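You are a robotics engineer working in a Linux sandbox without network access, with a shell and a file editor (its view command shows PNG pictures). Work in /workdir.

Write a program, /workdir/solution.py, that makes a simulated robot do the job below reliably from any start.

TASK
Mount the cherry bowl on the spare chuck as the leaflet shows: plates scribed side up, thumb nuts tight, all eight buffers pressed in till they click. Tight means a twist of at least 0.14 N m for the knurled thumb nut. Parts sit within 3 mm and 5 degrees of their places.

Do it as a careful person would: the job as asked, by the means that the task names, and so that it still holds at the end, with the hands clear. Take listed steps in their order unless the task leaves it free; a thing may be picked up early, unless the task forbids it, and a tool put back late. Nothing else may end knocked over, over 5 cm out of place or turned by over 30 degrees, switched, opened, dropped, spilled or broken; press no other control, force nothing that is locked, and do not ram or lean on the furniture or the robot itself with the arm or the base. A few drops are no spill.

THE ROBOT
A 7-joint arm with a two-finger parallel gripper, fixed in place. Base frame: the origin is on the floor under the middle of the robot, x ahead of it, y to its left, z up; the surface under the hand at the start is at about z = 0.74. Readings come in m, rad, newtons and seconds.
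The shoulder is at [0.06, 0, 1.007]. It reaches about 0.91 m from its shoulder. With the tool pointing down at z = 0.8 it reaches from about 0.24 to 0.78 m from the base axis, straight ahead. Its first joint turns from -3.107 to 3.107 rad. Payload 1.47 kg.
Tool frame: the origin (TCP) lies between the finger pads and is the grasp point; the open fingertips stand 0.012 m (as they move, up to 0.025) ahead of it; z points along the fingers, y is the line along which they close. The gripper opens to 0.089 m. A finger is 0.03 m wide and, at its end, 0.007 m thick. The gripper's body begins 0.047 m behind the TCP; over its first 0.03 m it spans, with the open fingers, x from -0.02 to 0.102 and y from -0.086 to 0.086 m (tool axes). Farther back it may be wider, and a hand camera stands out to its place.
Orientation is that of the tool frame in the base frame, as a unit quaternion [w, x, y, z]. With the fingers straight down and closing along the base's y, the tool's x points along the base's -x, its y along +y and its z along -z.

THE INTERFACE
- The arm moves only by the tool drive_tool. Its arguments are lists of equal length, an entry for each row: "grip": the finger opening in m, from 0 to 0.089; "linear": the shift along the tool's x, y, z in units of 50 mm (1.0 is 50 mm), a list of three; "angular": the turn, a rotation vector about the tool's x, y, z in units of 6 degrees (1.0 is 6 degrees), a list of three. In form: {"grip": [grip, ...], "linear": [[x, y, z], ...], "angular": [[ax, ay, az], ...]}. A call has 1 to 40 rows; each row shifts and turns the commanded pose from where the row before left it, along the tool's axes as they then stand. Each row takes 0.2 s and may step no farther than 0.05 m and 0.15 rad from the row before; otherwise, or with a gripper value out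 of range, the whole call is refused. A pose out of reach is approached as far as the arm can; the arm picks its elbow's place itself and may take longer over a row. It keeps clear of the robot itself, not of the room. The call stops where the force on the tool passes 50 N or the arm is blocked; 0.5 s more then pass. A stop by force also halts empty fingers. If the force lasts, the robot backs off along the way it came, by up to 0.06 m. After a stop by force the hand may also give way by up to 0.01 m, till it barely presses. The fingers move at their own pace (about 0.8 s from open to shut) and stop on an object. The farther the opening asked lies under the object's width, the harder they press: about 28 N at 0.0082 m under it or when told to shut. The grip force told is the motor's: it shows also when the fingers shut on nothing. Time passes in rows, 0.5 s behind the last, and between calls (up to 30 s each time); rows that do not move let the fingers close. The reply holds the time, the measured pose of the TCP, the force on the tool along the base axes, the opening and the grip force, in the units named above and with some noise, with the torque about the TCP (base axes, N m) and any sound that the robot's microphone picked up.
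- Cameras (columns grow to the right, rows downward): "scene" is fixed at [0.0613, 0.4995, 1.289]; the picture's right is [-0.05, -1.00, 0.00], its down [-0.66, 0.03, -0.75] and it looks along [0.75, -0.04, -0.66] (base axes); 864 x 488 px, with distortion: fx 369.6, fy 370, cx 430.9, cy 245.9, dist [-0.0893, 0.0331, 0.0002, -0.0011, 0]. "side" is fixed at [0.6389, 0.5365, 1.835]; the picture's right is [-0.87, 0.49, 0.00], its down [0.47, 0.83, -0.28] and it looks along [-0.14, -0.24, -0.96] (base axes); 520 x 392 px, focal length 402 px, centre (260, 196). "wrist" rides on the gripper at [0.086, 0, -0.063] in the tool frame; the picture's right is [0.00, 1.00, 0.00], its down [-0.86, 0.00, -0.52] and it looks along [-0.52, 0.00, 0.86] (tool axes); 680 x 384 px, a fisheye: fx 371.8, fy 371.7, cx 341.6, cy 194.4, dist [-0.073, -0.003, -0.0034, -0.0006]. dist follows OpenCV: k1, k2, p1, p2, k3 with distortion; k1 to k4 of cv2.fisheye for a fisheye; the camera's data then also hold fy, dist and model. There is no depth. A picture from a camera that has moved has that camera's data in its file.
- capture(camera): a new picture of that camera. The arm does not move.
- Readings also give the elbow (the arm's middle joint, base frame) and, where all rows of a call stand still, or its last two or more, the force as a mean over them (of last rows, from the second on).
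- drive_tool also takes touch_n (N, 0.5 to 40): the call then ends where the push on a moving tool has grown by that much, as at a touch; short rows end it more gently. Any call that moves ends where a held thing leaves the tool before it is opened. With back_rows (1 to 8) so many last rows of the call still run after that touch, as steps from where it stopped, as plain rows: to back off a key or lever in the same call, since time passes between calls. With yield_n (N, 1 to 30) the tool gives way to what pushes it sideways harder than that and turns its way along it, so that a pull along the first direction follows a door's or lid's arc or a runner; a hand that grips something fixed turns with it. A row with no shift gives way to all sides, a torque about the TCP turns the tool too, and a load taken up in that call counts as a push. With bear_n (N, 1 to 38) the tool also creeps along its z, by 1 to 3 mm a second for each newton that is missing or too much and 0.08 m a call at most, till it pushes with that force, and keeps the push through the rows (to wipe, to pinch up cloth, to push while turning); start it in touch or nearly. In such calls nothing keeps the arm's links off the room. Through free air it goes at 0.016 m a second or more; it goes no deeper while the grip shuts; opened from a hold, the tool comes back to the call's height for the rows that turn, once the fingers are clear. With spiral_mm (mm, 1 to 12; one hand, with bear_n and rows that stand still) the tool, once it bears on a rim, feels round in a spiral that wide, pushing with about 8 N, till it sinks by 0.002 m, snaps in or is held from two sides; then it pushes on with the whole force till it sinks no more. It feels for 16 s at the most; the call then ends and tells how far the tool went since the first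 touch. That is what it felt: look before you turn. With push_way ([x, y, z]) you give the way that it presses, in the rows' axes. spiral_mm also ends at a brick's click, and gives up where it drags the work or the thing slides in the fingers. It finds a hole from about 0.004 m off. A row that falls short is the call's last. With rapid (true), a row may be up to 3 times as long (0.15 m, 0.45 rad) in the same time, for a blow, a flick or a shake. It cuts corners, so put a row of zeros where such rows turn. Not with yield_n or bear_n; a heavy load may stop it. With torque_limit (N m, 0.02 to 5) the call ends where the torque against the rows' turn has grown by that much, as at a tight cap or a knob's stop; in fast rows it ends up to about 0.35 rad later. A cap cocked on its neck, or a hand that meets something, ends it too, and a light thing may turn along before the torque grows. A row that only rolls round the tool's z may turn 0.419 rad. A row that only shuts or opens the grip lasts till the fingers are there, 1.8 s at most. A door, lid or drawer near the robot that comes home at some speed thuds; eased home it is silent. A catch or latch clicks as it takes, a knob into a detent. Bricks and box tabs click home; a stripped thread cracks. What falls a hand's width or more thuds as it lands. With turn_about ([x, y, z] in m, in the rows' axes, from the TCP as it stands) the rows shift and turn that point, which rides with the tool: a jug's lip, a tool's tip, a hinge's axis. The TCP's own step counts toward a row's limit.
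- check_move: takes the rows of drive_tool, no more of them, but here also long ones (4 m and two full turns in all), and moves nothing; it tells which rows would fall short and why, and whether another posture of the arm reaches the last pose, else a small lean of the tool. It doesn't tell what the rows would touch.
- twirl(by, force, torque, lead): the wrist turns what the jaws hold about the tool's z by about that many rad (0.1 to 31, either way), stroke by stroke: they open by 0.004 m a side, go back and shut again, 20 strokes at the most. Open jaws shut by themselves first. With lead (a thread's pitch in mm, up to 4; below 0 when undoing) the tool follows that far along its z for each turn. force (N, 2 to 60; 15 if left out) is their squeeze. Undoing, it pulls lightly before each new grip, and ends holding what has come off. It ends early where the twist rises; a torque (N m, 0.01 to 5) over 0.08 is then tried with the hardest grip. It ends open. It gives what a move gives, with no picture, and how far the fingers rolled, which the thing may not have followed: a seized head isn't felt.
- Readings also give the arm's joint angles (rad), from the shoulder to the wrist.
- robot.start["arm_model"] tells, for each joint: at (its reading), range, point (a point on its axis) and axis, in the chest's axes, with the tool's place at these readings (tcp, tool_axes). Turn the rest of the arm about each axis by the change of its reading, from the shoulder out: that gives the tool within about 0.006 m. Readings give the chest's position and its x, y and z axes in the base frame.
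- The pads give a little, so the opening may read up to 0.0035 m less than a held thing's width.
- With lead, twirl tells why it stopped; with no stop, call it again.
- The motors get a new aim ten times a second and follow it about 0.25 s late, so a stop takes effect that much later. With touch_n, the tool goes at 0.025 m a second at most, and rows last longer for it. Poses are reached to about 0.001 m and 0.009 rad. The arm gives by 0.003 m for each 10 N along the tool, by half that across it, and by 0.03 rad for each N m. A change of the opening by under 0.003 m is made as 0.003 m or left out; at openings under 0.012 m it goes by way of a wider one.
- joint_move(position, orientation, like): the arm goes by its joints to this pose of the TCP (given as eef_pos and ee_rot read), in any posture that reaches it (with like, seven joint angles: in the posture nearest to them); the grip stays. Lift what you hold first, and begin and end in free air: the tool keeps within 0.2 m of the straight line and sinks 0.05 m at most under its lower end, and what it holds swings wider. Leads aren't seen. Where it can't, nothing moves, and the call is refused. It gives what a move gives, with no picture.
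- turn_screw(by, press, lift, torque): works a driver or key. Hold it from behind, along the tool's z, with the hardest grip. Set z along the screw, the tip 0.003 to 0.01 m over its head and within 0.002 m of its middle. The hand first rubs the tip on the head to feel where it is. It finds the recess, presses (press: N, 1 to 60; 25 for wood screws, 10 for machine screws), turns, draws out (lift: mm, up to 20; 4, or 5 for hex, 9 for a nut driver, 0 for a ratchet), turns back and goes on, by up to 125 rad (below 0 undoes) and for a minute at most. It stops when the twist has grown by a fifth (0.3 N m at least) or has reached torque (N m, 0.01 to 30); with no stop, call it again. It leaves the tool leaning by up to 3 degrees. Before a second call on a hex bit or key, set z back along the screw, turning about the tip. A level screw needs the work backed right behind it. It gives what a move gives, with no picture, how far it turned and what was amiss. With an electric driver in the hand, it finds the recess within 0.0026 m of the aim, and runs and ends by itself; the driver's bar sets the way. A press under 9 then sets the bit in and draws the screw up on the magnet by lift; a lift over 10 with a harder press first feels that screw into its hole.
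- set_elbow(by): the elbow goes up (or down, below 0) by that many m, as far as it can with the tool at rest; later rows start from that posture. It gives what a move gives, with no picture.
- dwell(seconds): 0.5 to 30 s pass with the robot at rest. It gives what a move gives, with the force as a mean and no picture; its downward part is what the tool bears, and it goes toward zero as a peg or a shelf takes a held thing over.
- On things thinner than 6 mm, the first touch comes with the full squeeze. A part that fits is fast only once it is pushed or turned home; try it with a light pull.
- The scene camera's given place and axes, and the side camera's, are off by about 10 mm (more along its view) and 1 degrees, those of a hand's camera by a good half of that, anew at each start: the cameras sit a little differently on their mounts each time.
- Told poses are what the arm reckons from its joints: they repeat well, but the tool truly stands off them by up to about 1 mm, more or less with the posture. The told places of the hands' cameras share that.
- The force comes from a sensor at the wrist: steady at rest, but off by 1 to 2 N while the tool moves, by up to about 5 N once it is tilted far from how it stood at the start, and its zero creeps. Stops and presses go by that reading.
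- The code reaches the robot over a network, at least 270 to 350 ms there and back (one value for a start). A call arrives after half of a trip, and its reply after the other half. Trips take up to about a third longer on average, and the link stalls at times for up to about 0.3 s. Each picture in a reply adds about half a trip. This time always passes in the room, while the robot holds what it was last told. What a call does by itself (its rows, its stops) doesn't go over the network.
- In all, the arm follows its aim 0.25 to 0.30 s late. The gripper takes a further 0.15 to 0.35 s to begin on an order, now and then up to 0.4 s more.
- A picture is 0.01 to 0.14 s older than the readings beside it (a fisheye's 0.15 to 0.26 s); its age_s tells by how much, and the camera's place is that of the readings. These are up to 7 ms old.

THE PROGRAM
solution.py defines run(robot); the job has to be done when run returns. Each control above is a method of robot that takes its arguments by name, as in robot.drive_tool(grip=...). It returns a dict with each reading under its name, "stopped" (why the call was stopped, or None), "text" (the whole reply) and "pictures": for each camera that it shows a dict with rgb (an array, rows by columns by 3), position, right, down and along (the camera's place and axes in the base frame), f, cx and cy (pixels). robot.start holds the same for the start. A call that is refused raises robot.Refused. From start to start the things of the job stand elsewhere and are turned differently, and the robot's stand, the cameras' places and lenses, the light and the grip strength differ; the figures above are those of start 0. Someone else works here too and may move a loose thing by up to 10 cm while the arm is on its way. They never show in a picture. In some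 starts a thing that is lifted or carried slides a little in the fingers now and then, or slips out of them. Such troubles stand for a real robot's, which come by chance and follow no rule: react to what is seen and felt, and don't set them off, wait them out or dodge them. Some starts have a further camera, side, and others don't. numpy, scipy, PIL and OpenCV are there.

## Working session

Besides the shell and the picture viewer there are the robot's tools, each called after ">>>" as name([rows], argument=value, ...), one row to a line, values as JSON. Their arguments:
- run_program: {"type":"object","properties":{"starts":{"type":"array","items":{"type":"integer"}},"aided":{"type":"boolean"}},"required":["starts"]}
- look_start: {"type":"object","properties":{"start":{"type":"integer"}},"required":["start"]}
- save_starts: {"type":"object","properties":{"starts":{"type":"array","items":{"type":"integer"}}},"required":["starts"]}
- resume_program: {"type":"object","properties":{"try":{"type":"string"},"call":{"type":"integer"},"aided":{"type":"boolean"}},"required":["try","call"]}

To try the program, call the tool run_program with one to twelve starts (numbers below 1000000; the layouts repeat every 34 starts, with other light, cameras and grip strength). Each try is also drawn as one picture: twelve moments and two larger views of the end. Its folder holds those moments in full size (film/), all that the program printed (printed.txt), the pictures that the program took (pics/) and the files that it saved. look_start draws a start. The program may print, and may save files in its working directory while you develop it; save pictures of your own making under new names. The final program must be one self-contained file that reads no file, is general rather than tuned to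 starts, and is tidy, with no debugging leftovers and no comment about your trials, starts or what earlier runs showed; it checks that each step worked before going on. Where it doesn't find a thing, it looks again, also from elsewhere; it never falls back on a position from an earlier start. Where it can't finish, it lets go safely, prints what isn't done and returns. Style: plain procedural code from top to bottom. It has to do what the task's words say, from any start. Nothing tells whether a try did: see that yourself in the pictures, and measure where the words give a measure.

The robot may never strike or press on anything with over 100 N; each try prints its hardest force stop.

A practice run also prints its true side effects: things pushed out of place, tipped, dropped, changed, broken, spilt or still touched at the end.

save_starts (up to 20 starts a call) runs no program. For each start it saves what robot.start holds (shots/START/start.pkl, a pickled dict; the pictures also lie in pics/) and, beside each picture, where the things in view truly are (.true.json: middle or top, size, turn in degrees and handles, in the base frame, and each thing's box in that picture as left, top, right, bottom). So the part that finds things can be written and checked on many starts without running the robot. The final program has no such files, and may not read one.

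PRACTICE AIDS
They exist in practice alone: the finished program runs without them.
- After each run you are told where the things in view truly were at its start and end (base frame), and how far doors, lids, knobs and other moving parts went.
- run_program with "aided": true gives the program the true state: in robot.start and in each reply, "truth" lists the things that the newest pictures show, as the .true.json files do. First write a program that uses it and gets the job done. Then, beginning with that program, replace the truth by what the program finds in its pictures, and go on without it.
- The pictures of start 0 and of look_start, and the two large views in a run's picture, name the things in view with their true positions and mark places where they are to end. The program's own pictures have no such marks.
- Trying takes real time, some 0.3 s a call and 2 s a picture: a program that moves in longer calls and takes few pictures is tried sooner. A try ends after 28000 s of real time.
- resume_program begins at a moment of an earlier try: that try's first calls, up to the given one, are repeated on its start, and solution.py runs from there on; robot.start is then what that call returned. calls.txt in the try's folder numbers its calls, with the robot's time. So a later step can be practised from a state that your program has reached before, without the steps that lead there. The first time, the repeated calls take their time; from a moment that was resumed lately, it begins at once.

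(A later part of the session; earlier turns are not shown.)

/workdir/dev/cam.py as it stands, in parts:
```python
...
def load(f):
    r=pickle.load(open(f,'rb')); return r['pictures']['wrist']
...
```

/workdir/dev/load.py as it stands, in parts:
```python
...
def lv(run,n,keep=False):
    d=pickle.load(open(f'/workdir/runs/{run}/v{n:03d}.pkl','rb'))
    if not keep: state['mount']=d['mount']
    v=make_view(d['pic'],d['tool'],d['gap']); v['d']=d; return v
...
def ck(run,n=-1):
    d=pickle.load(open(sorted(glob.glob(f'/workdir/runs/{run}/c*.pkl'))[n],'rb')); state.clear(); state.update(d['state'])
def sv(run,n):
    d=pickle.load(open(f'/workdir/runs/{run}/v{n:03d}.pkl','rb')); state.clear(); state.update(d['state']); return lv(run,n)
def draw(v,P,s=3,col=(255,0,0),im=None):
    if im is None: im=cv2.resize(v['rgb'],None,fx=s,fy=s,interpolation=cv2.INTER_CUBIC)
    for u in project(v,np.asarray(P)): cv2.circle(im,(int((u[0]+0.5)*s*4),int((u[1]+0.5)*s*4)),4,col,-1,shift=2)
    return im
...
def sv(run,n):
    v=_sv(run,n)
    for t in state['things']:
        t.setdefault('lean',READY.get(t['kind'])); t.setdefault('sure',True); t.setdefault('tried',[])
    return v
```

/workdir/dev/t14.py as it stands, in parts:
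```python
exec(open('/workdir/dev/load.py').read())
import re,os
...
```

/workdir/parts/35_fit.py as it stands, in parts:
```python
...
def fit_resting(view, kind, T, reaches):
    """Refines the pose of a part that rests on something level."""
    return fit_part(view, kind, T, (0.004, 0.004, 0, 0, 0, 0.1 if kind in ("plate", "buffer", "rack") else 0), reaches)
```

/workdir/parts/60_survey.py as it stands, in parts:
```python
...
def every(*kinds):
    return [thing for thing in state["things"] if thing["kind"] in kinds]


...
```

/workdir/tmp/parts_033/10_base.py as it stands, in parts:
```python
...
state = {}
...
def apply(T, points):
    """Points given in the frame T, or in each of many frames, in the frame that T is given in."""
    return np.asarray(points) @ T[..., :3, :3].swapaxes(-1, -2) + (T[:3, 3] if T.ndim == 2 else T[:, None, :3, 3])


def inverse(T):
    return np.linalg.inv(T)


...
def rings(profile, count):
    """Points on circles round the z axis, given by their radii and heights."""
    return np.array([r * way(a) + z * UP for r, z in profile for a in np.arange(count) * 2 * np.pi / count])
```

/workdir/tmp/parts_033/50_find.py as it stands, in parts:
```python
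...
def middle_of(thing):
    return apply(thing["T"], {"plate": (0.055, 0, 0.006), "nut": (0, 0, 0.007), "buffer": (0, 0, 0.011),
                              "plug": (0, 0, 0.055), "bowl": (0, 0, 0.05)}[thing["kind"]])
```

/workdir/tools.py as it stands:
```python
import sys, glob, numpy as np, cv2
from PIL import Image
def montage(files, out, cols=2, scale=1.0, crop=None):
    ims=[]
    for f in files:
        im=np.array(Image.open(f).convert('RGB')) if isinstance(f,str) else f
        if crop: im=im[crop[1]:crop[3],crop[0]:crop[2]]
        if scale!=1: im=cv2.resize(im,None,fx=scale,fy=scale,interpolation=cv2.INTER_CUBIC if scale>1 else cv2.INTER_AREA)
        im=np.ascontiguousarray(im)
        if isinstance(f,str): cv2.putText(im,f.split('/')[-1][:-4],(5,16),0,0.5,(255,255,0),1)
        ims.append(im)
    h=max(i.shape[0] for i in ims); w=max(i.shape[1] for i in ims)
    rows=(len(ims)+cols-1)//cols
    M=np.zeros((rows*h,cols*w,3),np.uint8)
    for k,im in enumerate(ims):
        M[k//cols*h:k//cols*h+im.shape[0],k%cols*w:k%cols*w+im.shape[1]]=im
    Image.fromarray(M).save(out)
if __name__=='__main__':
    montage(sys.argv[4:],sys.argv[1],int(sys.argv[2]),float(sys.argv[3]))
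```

View /workdir/tmp/m.png

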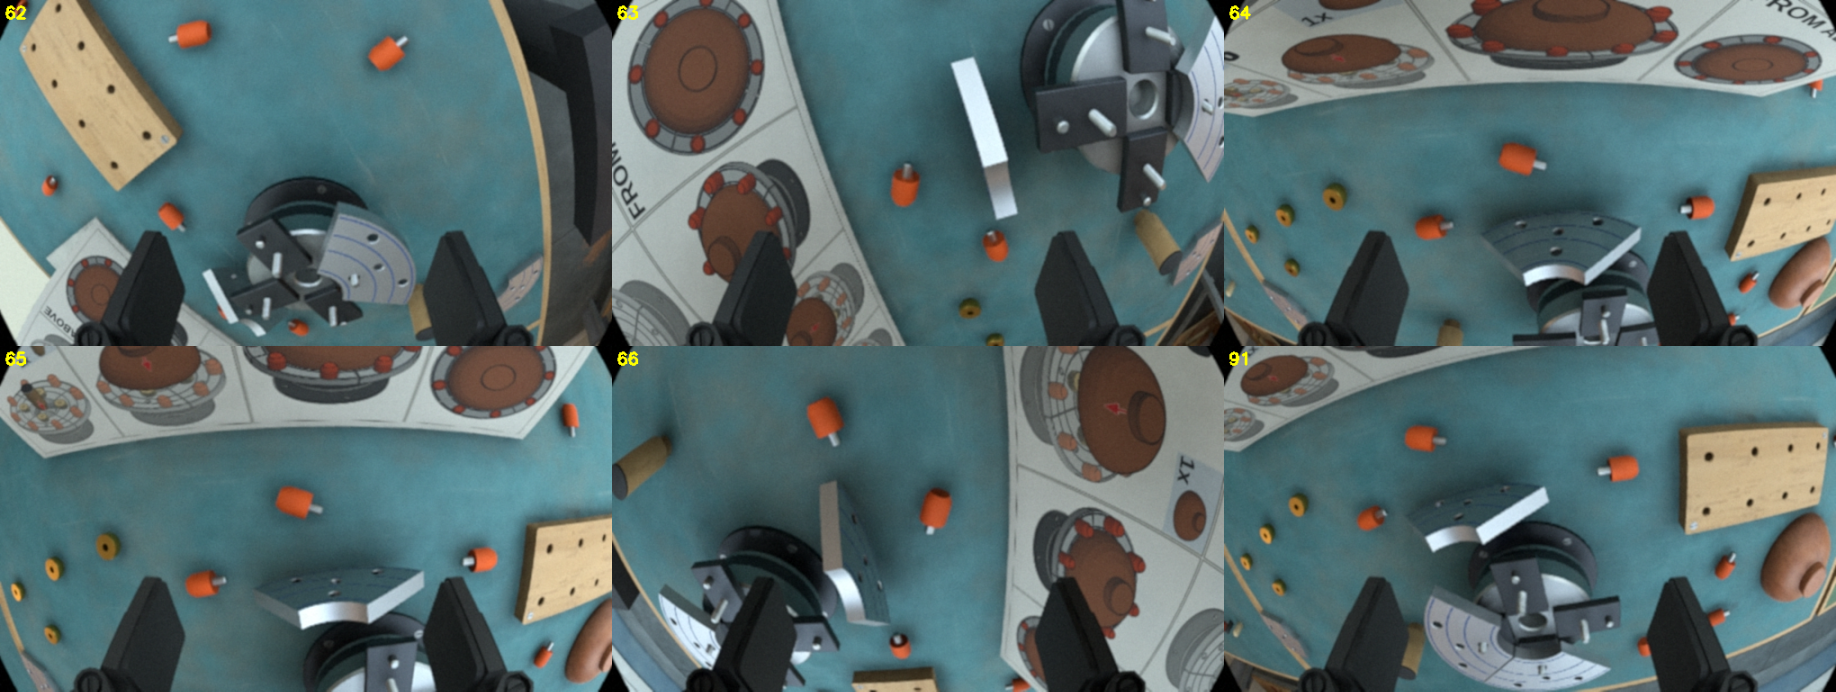

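```bash
cd /workdir; cat > tmp/a.py <<'E'
exec(open('/workdir/dev/load.py').read())
ims=[]
for r,n in (('038_start117',18),('038_start117',20),('038_start117',21)):
    v=sv(r,n); im=v['rgb'].copy(); cv2.putText(im,r[-3:]+' '+str(n),(5,20),0,0.6,(255,255,0),2); ims.append(im)
for r in ('038_start102','038_start108','038_start114','038_start120','038_start123','038_start132'):
    ck(r,0); P=[(apply(inverse(state['bench']),t['T'][:3,3]).round(3),round(t.get('score',-1),2),round(t['range'],2),t['lean']) for t in every('plug')]; print(r,P)
    f=min(every('plug'),key=lambda t:t.get('score',-1)); p=middle_of(f)
    best=None
    for n in range(10,19):
        v=lv(r,n,True)
        s=fit_resting(v,'plug',f['T'],(4,2.5,2))[1]
        if best is None or s>best[0]: best=(s,draw(v,apply(f['T'],rings([(0.014,0.07),(0.009,0)],16)),1),n)
    print('   best',best[0],best[2])
    if len(ims)<6: cv2.putText(best[1],r[-3:]+' '+str(best[2]),(5,20),0,0.6,(255,255,0),2); ims.append(best[1])
tools.montage(ims,'/workdir/tmp/m.png',3,0.9)
E
python3 tmp/a.py; grep -h "LOCATE plug" runs/038*/log.txt | cut -c1-110
```

```text
038_start102 [(array([-0.074, -0.148, -0.   ]), np.float64(1.0), np.float64(0.29), 0), (array([-0.005,  0.07 ,  0.   ]), -1, 1.0, 0)]
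   best 0.4827586206896552 16
038_start108 [(array([0.014, 0.111, 0.   ]), np.float64(0.78), np.float64(0.44), 0), (array([-0.005,  0.071,  0.   ]), -1, 1.0, 0)]
   best 0.44 16
038_start114 [(array([ 0.101,  0.054, -0.   ]), np.float64(1.0), np.float64(0.29), 0), (array([-0.002,  0.066,  0.   ]), -1, 1.0, 0)]
   best 0.4642857142857143 16
038_start120 [(array([-0.032,  0.079,  0.   ]), np.float64(0.84), np.float64(0.46), 0), (array([-0.092, -0.375,  0.   ]), -1, 1.0, 0)]
   best 0.09523809523809523 14
038_start123 [(array([-0.062, -0.006,  0.   ]), -1, 1.0, 0), (array([-0.16 ,  0.053, -0.   ]), np.float64(1.0), np.float64(0.33), 0)]
   best 0.46875 11
038_start132 [(array([-0.083,  0.046, -0.   ]), np.float64(1.0), np.float64(0.33), 0), (array([-0.233, -0.427,  0.   ]), -1, 1.0, 0)]
   best 0.45 16
150 #50 LOCATE plug 0.0394 0 [0.5047, 0.2722, 0.795] 0.0
222 #71 LOCATE plug 0.043 0 [0.5106, 0.1225, 0.795] 0.0
2146 #527 LOCATE plug 0.0 90 [0.6182, 0.0134, 0.754] 90.0
2080 #529 LOCATE plug 0.0167 None [0.1048, -0.652, 0.8195] 58.673
2112 #538 LOCATE plug 0.0 90 [0.6037, -0.5561, 0.754] 90.0
208 #68 LOCATE plug 0.072 180 [0.3954, 0.0696, 0.7547] 180.0
```

View /workdir/tmp/m.png

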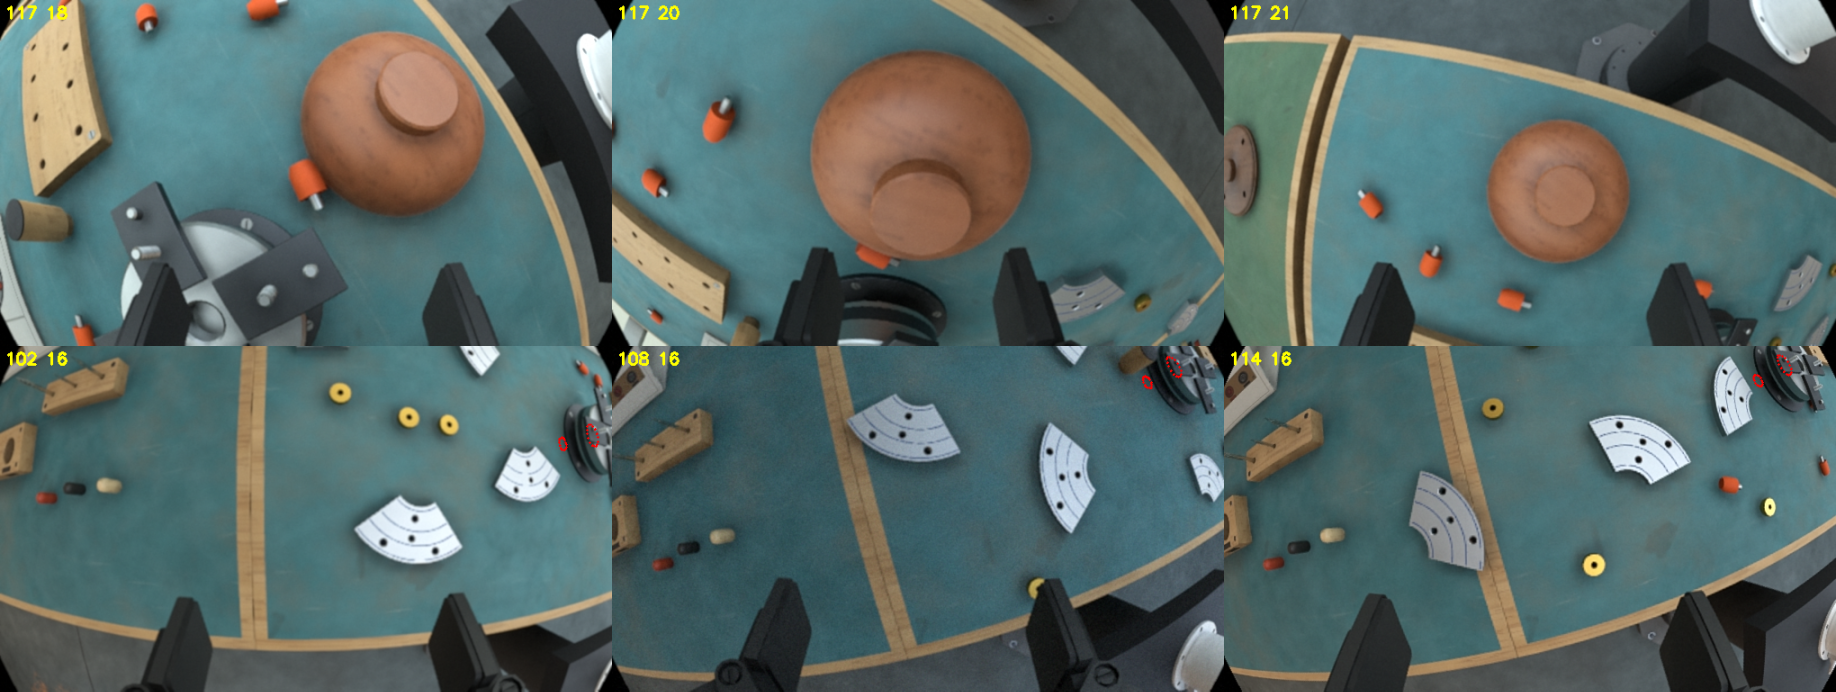

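```bash
cd /workdir; ls; wc -l parts/*.py; cat build.sh; cat parts/10_base.py parts/15_parts.py
```

```text
L
LL
S
build.sh
dev
parts
pics
runs
shots
solution.py
start0
tmp
tools.py
   91 parts/10_base.py
   58 parts/15_parts.py
   48 parts/20_arm.py
   98 parts/25_clear.py
   81 parts/30_cam.py
  156 parts/35_fit.py
  190 parts/40_move.py
  138 parts/50_find.py
  161 parts/55_locate.py
  273 parts/60_survey.py
  178 parts/70_grasp.py
  244 parts/80_handle.py
  143 parts/90_job.py
 1859 total
#!/bin/bash
# build.sh [experiment]: joins the parts into solution.py; without an experiment the log lines are left out
cd /workdir
if [ -n "$1" ]; then cat parts/*.py dev/hooks.py $1 > solution.py; else cat parts/*.py | grep -v -E '^ *(LOG|CHECK)\(' | sed -e 's/except Setback as setback:/except Setback:/' > solution.py; fi
python3 -c "import ast;ast.parse(open('solution.py').read())"
"""Mounts the cherry bowl on the spare chuck: plates, thumb nuts, buffers, plug, bowl."""
from contextlib import suppress

import cv2
import numpy as np
from scipy.optimize import least_squares
from scipy.spatial.transform import Rotation

MM = 0.001
DEG = np.pi / 180
UP = np.array([0.0, 0.0, 1.0])
BENCH = 0.74
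OPEN = 0.089

state = {}


class Failed(Exception):
    """A step cannot be done."""


class Setback(Exception):
    """Something went amiss that another try may put right."""


# ---------------------------------------------------------------- poses

def pose(place=(0, 0, 0), turn=(0, 0, 0)):
    T = np.eye(4)
    T[:3, :3] = Rotation.from_rotvec(turn).as_matrix()
    T[:3, 3] = place
    return T


def flat(x, y, z, yaw=0.0):
    return pose((x, y, z), (0, 0, yaw))


def hand(place, yaw, tilt=0.0):
    """Tool pose with the camera's side toward yaw; a tilt above 0 lifts that side."""
    return flat(*place, yaw) @ pose(turn=(0, -tilt, 0)) @ pose(turn=(np.pi, 0, 0))


def moved(T, shift):
    T = T.copy()
    T[:3, 3] += shift
    return T


def apply(T, points):
    """Points given in the frame T, or in each of many frames, in the frame that T is given in."""
    return np.asarray(points) @ T[..., :3, :3].swapaxes(-1, -2) + (T[:3, 3] if T.ndim == 2 else T[:, None, :3, 3])


def inverse(T):
    return np.linalg.inv(T)


def turn_of(T):
    return Rotation.from_matrix(T[:3, :3]).as_rotvec()


def yaw_of(T):
    return np.arctan2(T[1, 0], T[0, 0])


def way(yaw):
    return np.array([np.cos(yaw), np.sin(yaw), 0.0])


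def wrap(angle, period=2 * np.pi):
    return (angle + period / 2) % period - period / 2


def apart(a, b):
    return float(np.hypot(a[0] - b[0], a[1] - b[1]))


def between(A, B, share):
    T = A @ pose(turn=share * turn_of(inverse(A) @ B))
    T[:3, 3] = A[:3, 3] + share * (B[:3, 3] - A[:3, 3])
    return T


def grid(xs, ys, zs):
    return np.stack(np.meshgrid(xs, ys, zs), -1).reshape(-1, 3).astype(float)


def rings(profile, count):
    """Points on circles round the z axis, given by their radii and heights."""
    return np.array([r * way(a) + z * UP for r, z in profile for a in np.arange(count) * 2 * np.pi / count])


# ---------------------------------------------------------------- the parts' measures
# Frames, z up as mounted. Chuck: on its axis, level with the jaws' tops. Plate: under the middle of
# its arcs, x toward the outer arc. Buffer: at its shoulder. Leaflet: at its foot, x toward its back.
# The others: under their middles.

JAWS, JAW_HEIGHT = np.arange(4) * np.pi / 2, 0.066
PLATE_INNER, PLATE_OUTER, PLATE_THICK = 0.028, 0.084, 0.012
STUD_RADIUS, DOWEL_RADIUS, BUFFER_RADIUS = 0.04, 0.06, 0.074
STUD_HEIGHT, PIN_LENGTH, BORE_RADIUS, BORE_FLOOR = 0.021, 0.009, 0.012, -0.022
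NUT_PITCH, NUT_TORQUE = 1.0, 0.22
LEAFLET_LEAN, LEAFLET_HALF, LEAFLET_LENGTH = 32 * DEG, 0.217, 0.3
BOWL_RIM, BOWL_WALL, BOWL_HEIGHT = 0.064, 0.006, 0.058
RACK_SIZE = (0.045, 0.095, 0.018)
COUNTS = {"plate": 4, "nut": 4, "buffer": 8, "plug": 1, "bowl": 1}
SIZES = {"plate": 0.035, "nut": 0.015, "buffer": 0.012, "plug": 0.02, "bowl": 0.06}
WIDTHS = {"plate": 0.0604, "nut": 0.022, "buffer": 0.018, "plug": 0.028, "bowl": 0.044}
COLOURS = {"plate": "pale", "nut": "brass", "buffer": "orange", "plug": "wood", "bowl": "cherry"}
TINTS = {"plate": (0.3, 0), "nut": (0.2, -0.7), "buffer": (1.3, -0.4), "bowl": (0.75, -0.3)}
LOOKALIKES = {"plate": ("chuck",), "nut": ("plug",), "buffer": ("bowl",), "plug": ("rack", "nut", "bowl"), "bowl": ()}
LEAST_SCORE = {"plate": 0.55, "nut": 0.48, "buffer": 0.45, "plug": 0.42, "bowl": 0.35}

# Degrees between a part's axis and the vertical when it lies ready to be taken to its seat.
READY = {"plate": 0, "nut": 0, "buffer": 90, "plug": 0, "bowl": 0}
FLIP = pose((0, 0, PLATE_THICK), (np.pi, 0, 0))

# Radius and height of the rings that make up each round part's outside.
PROFILES = {
    "nut": [(0.008, 0), (0.0108, 0.0055), (0.0108, 0.014)],
    "buffer": [(0.009, 0), (0.009, 0.017), (0.0065, 0.022)],
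    "plug": [(0.009, 0), (0.014, 0.0145), (0.014, 0.0697)],
    "bowl": [(BOWL_RIM, 0), (0.022, BOWL_HEIGHT)]
            + [(BOWL_RIM * np.cos(a), 0.0025 + 0.0495 * np.sin(a)) for a in np.arange(0, 71, 10) * DEG],
}


def drum(radius, low, high, at=(0, 0)):
    return "drum", pose((at[0], at[1], (low + high) / 2)), (radius, radius, (high - low) / 2)


SOLIDS = {
    "plate": [("sector", *drum(PLATE_OUTER, 0, PLATE_THICK)[1:])],
    "nut": [drum(0.011, 0.004, 0.014), drum(0.008, 0, 0.004)],
    "buffer": [drum(0.009, 0, 0.022), drum(0.003, -PIN_LENGTH, 0)],
    "plug": [drum(0.014, 0.014, 0.07), drum(0.01, 0, 0.014)],
    "bowl": [drum(BOWL_RIM, 0, 0.024), drum(0.057, 0, 0.035), drum(0.047, 0, 0.043), drum(0.036, 0, 0.047),
             drum(0.022, 0, BOWL_HEIGHT)],
    "chuck": [drum(0.06, -JAW_HEIGHT, -0.057), drum(0.048, -JAW_HEIGHT, BORE_FLOOR),
              ("tube", *drum(0.048, -JAW_HEIGHT, -0.006)[1:])]
             + [("box", flat(0, 0, 0, yaw) @ pose((0.044, 0, -0.003)), (0.026, 0.016, 0.003)) for yaw in JAWS]
             + [drum(0.003, 0, height, radius * way(yaw)) for yaw in JAWS
                for radius, height in ((STUD_RADIUS, STUD_HEIGHT), (DOWEL_RADIUS, 0.01))],
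    "rack": [("box", pose((0, 0, 0.009)), (RACK_SIZE[0], RACK_SIZE[1], 0.009))],
    "leaflet": [("box", pose(turn=(0, LEAFLET_LEAN - 4 * DEG, 0)) @ pose((0.08, 0, LEAFLET_LENGTH / 2)),
                 (0.082, LEAFLET_HALF + 0.002, LEAFLET_LENGTH / 2 + 0.003))],
    "column": [drum(0.09, 0, 0.34)],
}
```

```bash
cd /workdir; cat parts/60_survey.py parts/90_job.py
```

```text
# ---------------------------------------------------------------- getting to know the bench

def begin(robot):
    """Takes the arm's model and the wrist camera's told mount from the start. Returns the first view."""
    start, picture = robot.start, robot.start["pictures"]["wrist"]
    state["model"] = {key: np.array(value, float) for key, value in start["arm_model"].items()}
    state["model"]["chest"] = np.array(start["chest position"])
    axes = np.array([picture["right"], picture["down"], picture["along"]]).T
    camera = pose(picture["position"], Rotation.from_matrix(axes).as_rotvec())
    state.update(now=start, held=None, grip=OPEN, clicks=0, lost=None, things=[],
                 mount=inverse(read_pose(start)) @ camera)
    add("column", flat(*state["model"]["point"][0][:2], BENCH))
    return make_view(picture, tool(), start["finger_gap"])


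def add(kind, T):
    """Lists a thing. Lean: degrees off the vertical if it rests on the bench, else None. Sure: whether that is
    known. Range: how poor the view was that gave its pose. Slack: on its seat, but not fast yet."""
    state["things"].append({"kind": kind, "T": T, "lean": READY.get(kind), "sure": False, "range": 1.0,
                            "seat": None, "slack": False, "troubles": 0, "tried": []})
    return state["things"][-1]


def among(thing, things):
    return any(thing is other for other in things)


def forget(thing):
    state["things"] = [other for other in state["things"] if other is not thing]
    state["lost"] = thing


def every(*kinds):
    return [thing for thing in state["things"] if thing["kind"] in kinds]


def find_chuck(robot, view):
    """Sweeps the camera, high over the benches, till a second look from above confirms the chuck."""
    shoulder, ahead = state["model"]["point"][0], bearing(tool()[:3, 3])
    for turn in (None, 0, -25, 25, -50, 50, -80, 80, -110, 110):
        if turn is not None:
            side = wrap(ahead + turn * DEG)
            view = look_at(robot, apply(flat(*shoulder[:2], BENCH, side), (0.5, 0, JAW_HEIGHT)), 0.37, side, (30, 40))
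        score, T = spot_chuck(view) if view else (0, None)
        if score > 0.3:
            view = look_at(robot, T[:3, 3], 0.37, bearing(T[:3, 3]), (30, 40, 50))
            score, T = spot_chuck(view) if view else (0, None)
            if score > 0.5:
                side = bearing(T[:3, 3])
                state["bench"] = flat(*T[:2, 3], BENCH, side + wrap(yaw_of(T) - side, np.pi / 2))
                add("chuck", moved(state["bench"], JAW_HEIGHT * UP))
                return view
    raise Failed("the chuck was not found")


def leaflet_outline():
    low, rise = np.array([0, LEAFLET_HALF, 0.001]), 0.2 * np.array([np.sin(LEAFLET_LEAN), 0, np.cos(LEAFLET_LEAN)])
    other = low * [1, -1, 1]
    return np.concatenate([line(low, other, (1, 0, 0), 40), line(low, low + rise, (0, -1, 0), 15),
                           line(other, other + rise, (0, 1, 0), 15)], 1)


def find_leaflet(robot):
    """Finds the edges of the leaflet that leans behind the chuck."""
    outline, bench = leaflet_outline(), state["bench"]
    points, inward = outline[0, ::3], outline[2, ::3]
    frames = [bench @ flat(x, y, 0, yaw) for x, y, yaw in
              grid(np.arange(0.1, 0.32, 0.005), np.arange(-0.12, 0.12, 0.006), np.arange(-12, 12.1, 2) * DEG)]
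    for side in (0, 0.1, -0.1):
        view = look_at(robot, apply(bench, (0.17, side, 0)), 0.43, yaw_of(bench), (30, 40, 50))
        if view is None:
            continue
        inside, outside = (project(view, np.array([apply(T, points + d * inward) for T in frames]))
                           for d in (0.005, -0.005))
        scores = (colours(view, inside)["grey"] * colours(view, outside)["bench"]).mean(1)
        if scores.max() > 0.4:
            T = frames[scores.argmax()]
            x, _ = fit([view], lambda x, _: (placed(T @ flat(x[0], x[1], 0, x[2]), outline), None), np.zeros(3),
                       (0.005, 0.005, 0.02), "r")
            add("leaflet", T @ flat(x[0], x[1], 0, x[2]))
            return
    raise Failed("the leaflet's stand was not made out")


def look_round_chuck(robot):
    """Views of the chuck from all sides, near and far, upright and tilted, in the picture's middle and off it."""
    chuck, views = every("chuck")[0], []
    ahead = bearing(chuck["T"][:3, 3])
    for yaw, tilt, distance, aside in ((0, 45, 0.2, 0.04), (50, 0, 0.17, -0.045), (100, 30, 0.22, 0.05),
                                       (145, 0, 0.16, -0.035), (0, 0, 0.16, -0.04), (-50, 25, 0.16, 0.045),
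                                       (-100, 0, 0.22, -0.05), (-145, 15, 0.16, 0.035)):
        target = chuck["T"][:3, 3] + aside * way(ahead + (yaw + 90) * DEG)
        views.append(look_at(robot, target, distance, ahead + yaw * DEG, (tilt, tilt - 10, tilt + 10), chuck))
    return [view for view in views if view]


def calibrate(views):
    """Finds the chuck's exact pose and the camera's true mount together."""
    chuck, told = every("chuck")[0], state["mount"]
    rough = chuck["T"]
    spots = [(view, *spot_chuck(view)) for view in views]
    spots = [(view, T) for view, score, T in spots if score > 0.3 and apart(T[:3, 3], rough[:3, 3]) < 0.04]
    if len(spots) < 5:
        raise Failed("the chuck was not seen well enough")
    spread = np.array([0.01, 0.01, 0.05, 0.006, 0.006, 0.006, 0.012, 0.012, 0.012])

    def poses(x):
        return rough @ flat(x[0], x[1], 0, x[2]), told @ pose(x[3:6], x[6:])

    def errors(x):
        T, mount = poses(x)
        return np.concatenate([(project(view, T[:3, 3], mount) - project(view, spot[:3, 3])) / 3 for view, spot in spots]
                              + [[wrap(yaw_of(spot) - yaw_of(T), np.pi / 2) / 0.04 for _, spot in spots], x / spread])

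    def model(x, view):
        T, mount = poses(x)
        return placed(T, chuck_outline(view, rough)), mount

    near = least_squares(errors, np.zeros(9), x_scale=spread, loss="soft_l1").x
    x, score = fit([view for view, _ in spots], model, near, spread, "g", (10, 8, 5, 3, 2, 2))
    if score < 0.45:
        raise Failed("the camera could not be calibrated on the chuck")
    chuck["T"], state["mount"] = poses(x)


def spot_rack(view):
    """Score and pose of what looks most like the wooden rack."""
    maps, places = level_map(view, 0.018, 3 * MM)
    yaws, scores = np.arange(0, 180, 4) * DEG, []
    for yaw in yaws:
        x, y = np.abs(patch(0.12, 3 * MM, yaw))
        outside = np.maximum(x - RACK_SIZE[0], y - RACK_SIZE[1])
        scores.append(share(maps["wood"], outside < 0) - share(maps["wood"], (outside > 0) & (outside < 0.012)))
    score, T = peaks(scores, yaws, places, -9, 0.1, 1)[0]
    return score * on_bench(T[:3, 3]), moved(T, -0.018 * UP)


def on_bench(place):
    """Whether a place, or each of many, lies on the job's own bench."""
    x, y, _ = apply(inverse(state["bench"]), place).T
    return (x > -0.3) & (x < 0.36) & (y > -0.52) & (y < 0.58)


def hidden(view, points, hiding):
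    """Whether any of these solids stands before any of the points."""
    return distances(np.linspace(points, camera_pose(view)[:3, 3], 60).reshape(-1, 3), hiding, False).min() <= 0


def in_sight(view, point, hiding):
    """Whether a point is in the picture, with no finger and none of these solids before it."""
    around = point + grid([-0.008, 0.008], [-0.008, 0.008], [0])
    return sample(view["free"], project(view, around)).min() > 0.99 and not hidden(view, point, hiding)


def note(view):
    """Brings the list of loose parts up to date with those that lie ready in a view, and returns these."""
    eye, shown = camera_pose(view)[:3, 3], []
    fixed = obstacles(*[thing for thing in loose(*COUNTS) if ready(thing)])
    for kind in COUNTS:
        for guess in guesses(view, kind) if free_seats(kind) else []:
            found = {"kind": kind, "T": guess}
            if not on_bench(middle_of(found)) or not in_sight(view, middle_of(found), fixed):
                continue
            found["T"], found["score"] = fit_resting(view, kind, guess, (4, 2.5, 2))
            if found["score"] < LEAST_SCORE[kind]:
                continue
            middle = middle_of(found)
            found["range"] = np.linalg.norm(middle - eye) ** 2 / (eye[2] - middle[2]) / found["score"]
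            same = [thing for thing in loose(kind) if apart(middle_of(thing), middle) < SIZES[kind]]
            thing = min(same, key=lambda other: apart(middle_of(other), middle)) if same else add(kind, guess)
            if ready(thing):
                if found["range"] < 1.2 * thing["range"] or apart(middle_of(thing), middle) > 0.02 * found["range"]:
                    thing.update(found)
                shown.append(thing)
    for thing in loose(*COUNTS):
        spots = project(view, middle_of(thing) + grid([-0.003, 0.003], [-0.003, 0.003], [0]))
        if not among(thing, shown) and colours(view, spots)["bench"].min() > 0:
            forget(thing)
    return shown


def loose(*kinds):
    return [thing for thing in every(*kinds) if thing["seat"] is None and thing is not state["held"]]


def ready(thing):
    return thing["lean"] == READY[thing["kind"]]


def missing():
    return [kind for kind in COUNTS if len(every(kind)) < COUNTS[kind]]


def bench_looks(turn=None):
    """Targets, distances and yaws for views that cover the bench."""
    spots = apply(state["bench"], [(0.13, -0.3, 0), (-0.11, -0.33, 0), (-0.11, -0.08, 0), (0.13, 0, 0), (-0.11, 0.17, 0),
                                   (-0.11, 0.42, 0), (0.13, 0.35, 0)])
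    return [(spot, 0.33, None if turn is None else bearing(spot) + turn) for spot in spots]


def survey(robot):
    """Looks over the whole bench for the parts and the rack, from other sides too if the rack does not show."""
    for turn in (None, 0, 1.5):
        views = [view for view in (look_at(robot, *look) for look in bench_looks(turn)) if view]
        score, T, view = max(((*spot_rack(view), view) for view in views), key=lambda spot: spot[0])
        if score > 0.5:
            add("rack", fit_resting(view, "rack", T, (6, 3, 2))[0])
        for view in views:
            note(view)
        if every("rack"):
            break
    for thing in loose(*COUNTS):
        thing["sure"] = True


def locate(robot, thing):
    """Finds a part's pose, whatever it is, from above and from three sides. Returns False if it is not there,
    and forgets it then, or if it is a plate or the plug and has fallen home onto its seat."""
    kind, middle, slanting = thing["kind"], middle_of(thing), (0, 10, 55, 20, 45)
    looks = [(middle, 0.165 + 1.7 * SIZES[kind], bearing(middle) + turn, tilts, thing)
             for turn, tilts in ((-2, slanting), (0, slanting), (0, (30, 40, 20)), (2, slanting))]
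    views = [view for view in (look_at(robot, *look) for look in looks) if view]
    score, T, lean = pose_in(views, kind, middle, obstacles(thing)) if views else (0, None, None)
    LOG("LOCATE", kind, score, lean, T is not None and middle_of({**thing, "T": T}), T is not None and np.arccos(np.clip(T[2, 2], -1, 1)) / DEG)
    if score < (0.3 if kind == "plate" else 0.1 if lean is None else 0.18):
        forget(thing)
        return False
    thing.update(T=T, lean=lean, sure=True, range=np.inf)
    marks = plate_holes() if kind == "plate" else np.outer([0, 0.07], UP)
    for k in free_seats(kind) if kind in ("plate", "plug") else []:
        if np.abs(apply(T, marks) - apply(seat_pose(kind, k), marks)).max() < 3 * MM:
            thing.update(T=seat_pose(kind, k), seat=k)
    return thing["seat"] is None


def inspect(robot, thing):
    """Makes sure how a part lies, by a close look from above or else from the sides. Returns whether it is there."""
    for doubt in (False, True):
        if doubt and not locate(robot, thing):
            return False
        if thing["sure"] and ready(thing):
            thing["range"] = np.inf
            view = look_at(robot, middle_of(thing), 0.19, None, (30, 40, 20, 55), thing)
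            if view and among(thing, note(view)) and thing["score"] > 0.55:
                if thing["kind"] != "plate" or scribed([view], thing["T"]):
                    return True
            if not among(thing, state["things"]):
                return False
    return True


def search(robot, turn):
    """Looks where a part was last lost, round the chuck and over the bench, till no part is missing."""
    lost, chuck, tried = state["lost"], every("chuck")[0]["T"][:3, 3], []
    looks = [(chuck - 0.05 * UP + 0.07 * way(yaw), 0.26, yaw, (0, -10, 10, 20))
             for yaw in bearing(chuck) + turn + np.arange(4) * np.pi / 2] + bench_looks(turn)
    if lost:
        spot = middle_of(lost) * [1, 1, 0] + BENCH * UP
        looks = [(spot, 0.3), (spot, 0.3, bearing(spot) + turn, (0, 15, 45))] + looks
    for look in looks:
        view = look_at(robot, *look) if missing() else None
        if view:
            note(view)
            for kind in missing():
                for place in strays(view, kind):
                    if kind in missing() and all(apart(place, other) > 0.02 for other in tried):
                        tried.append(place)
                        stray = add(kind, pose())
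                        stray["T"] = pose(place - middle_of(stray))
                        locate(robot, stray)
    state["lost"] = None


# ---------------------------------------------------------------- the job

def recover(robot):
    """After a setback: what the hand still holds is put down on the bench, what it has lost is given up for
    lost, and the hand opens and draws back."""
    thing = state["held"]
    if thing and holding():
        rise(robot, 0.02)
        unwind(robot)
        set_down(robot)
        return
    if thing:
        state["held"], thing["T"] = None, tool() @ thing["in_hand"]
        forget(thing)
        drive(robot, [], thing["grasp"]["opening"], rest=1)
    draw_back(robot)


def in_the_way(thing):
    """Whether a loose part lies on the chuck, or so near it that the plates would shut it in."""
    limit = {"nut": 0.125, "buffer": 0.13, "plug": 0.14, "bowl": 0.16, "plate": 0.135}[thing["kind"]]
    return apart(middle_of(thing), every("chuck")[0]["T"][:3, 3]) < limit and thing["troubles"] < 4


def next_part(kind):
    """The part to deal with next while those of a kind are being seated, or None."""
    chuck = every("chuck")[0]["T"][:3, 3]
    parts = [thing for thing in loose(*COUNTS) if thing["kind"] == kind or (kind == "plate" and in_the_way(thing))]
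    return min(parts, default=None,
               key=lambda one: (kind == "plate" and not in_the_way(one), one["troubles"] // 2, one["sure"] and ready(one),
                                not feasible(one, useful_pinches(one)), apart(middle_of(one), chuck)))


def move_aside(robot, thing):
    """Lays a part on a free piece of the bench. If it cannot well be pinched, drags it or moves its nearest neighbour."""
    options = feasible(thing, rough_pinches(thing))
    others = [other for other in loose(*COUNTS) if other is not thing and apart(middle_of(other), middle_of(thing)) < 0.13]
    if thing["kind"] == "plate" and thing["lean"] is not None:
        plan = (not options or options[0]["cost"] > 1.5) and drag_plan(thing)
    else:
        plan = not options and (thing["troubles"] > 1 or not others) and drag_plan(thing)
    if plan:
        drag(robot, thing, *plan)
        return
    if not options:
        thing = min(others, default=None, key=lambda other: distances(middle_of(thing)[None], solids(other))[0])
        LOG("NO WAY", thing and thing["kind"])
        if thing is None or not inspect(robot, thing):
            return
        options = feasible(thing, rough_pinches(thing))
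    if options:
        pick(robot, thing, options[0])
        set_down(robot)


def advance(robot, kind, seat, attempt):
    """Takes one step toward having all parts of a kind seated."""
    if state["lost"] or not loose(kind):
        search(robot, 1.2 * (attempt % 3 - 1))
    thing = next_part(kind)
    if thing is None or not inspect(robot, thing):
        return
    thing["troubles"] += 1
    grasp = useful_grasp(thing) if thing["kind"] == kind else None
    LOG("PART", thing["kind"], middle_of(thing), thing["lean"], "direct" if grasp else "aside")
    if grasp is None:
        move_aside(robot, thing)
        return
    pick(robot, thing, grasp)
    place = seating(thing, thing["in_hand"], grasp["opening"]) if ready(thing) else None
    if place:
        seat(robot, thing, *place)
    else:
        set_down(robot)


def seat_all(robot, kind, seat):
    """Works till all parts of a kind are seated and fast, recovering from setbacks."""
    upset, empty_handed = False, 0
    for attempt in range(14 + 5 * COUNTS[kind]):
        try:
            if upset:
                recover(robot)
            upset = False
            CHECK(kind)
            slack = [buffer for buffer in every("buffer") if buffer["slack"]]
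            if slack:
                press_in(robot, slack[0])
            elif free_seats(kind):
                advance(robot, kind, seat, attempt)
            else:
                return
        except Setback as setback:
            LOG("SETBACK", setback)
            upset = True
        empty_handed = 0 if len(every(kind)) >= COUNTS[kind] or loose(kind) else empty_handed + 1
        if empty_handed > 4:
            raise Failed("a %s was not found" % kind)
    raise Failed("not all %ss could be seated" % kind)


def get_to_know(robot):
    view = find_chuck(robot, begin(robot))
    find_leaflet(robot)
    calibrate([view] + look_round_chuck(robot))
    survey(robot)
    state["lost"] = None
    search(robot, 0)
    LOG("counts", {k: len(every(k)) for k in COUNTS})


def let_go(robot):
    """Puts down what the hand still holds, on free bench or else straight below, and takes the hand clear."""
    with suppress(Setback, robot.Refused):
        if state["held"]:
            recover(robot)
    with suppress(Setback, robot.Refused):
        if state["held"]:
            drive(robot, [moved(tool(), -lowest(tool(), hand_points(OPEN)) * UP)], step=0.004, touch_n=2)
            release(robot, tool() @ state["held"]["in_hand"])
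    state["held"] = None
    rise(robot, 0.06)


def run(robot):
    try:
        get_to_know(robot)
        seat_all(robot, "plate", seat_plate)
        seat_all(robot, "nut", seat_nut)
        seat_all(robot, "buffer", seat_buffer)
        seat_all(robot, "plug", seat_plug)
        seat_all(robot, "bowl", seat_bowl)
        print("The bowl is mounted.")
    except Exception as trouble:
        LOG(_tb.format_exc())
        print("Stopped: %s." % trouble)
        for kind, count in COUNTS.items():
            done = sum(thing["seat"] is not None and not thing["slack"] for thing in every(kind))
            if done < count:
                print("Not done: %s, %d of %d." % (kind, count - done, count))
    let_go(robot)
```

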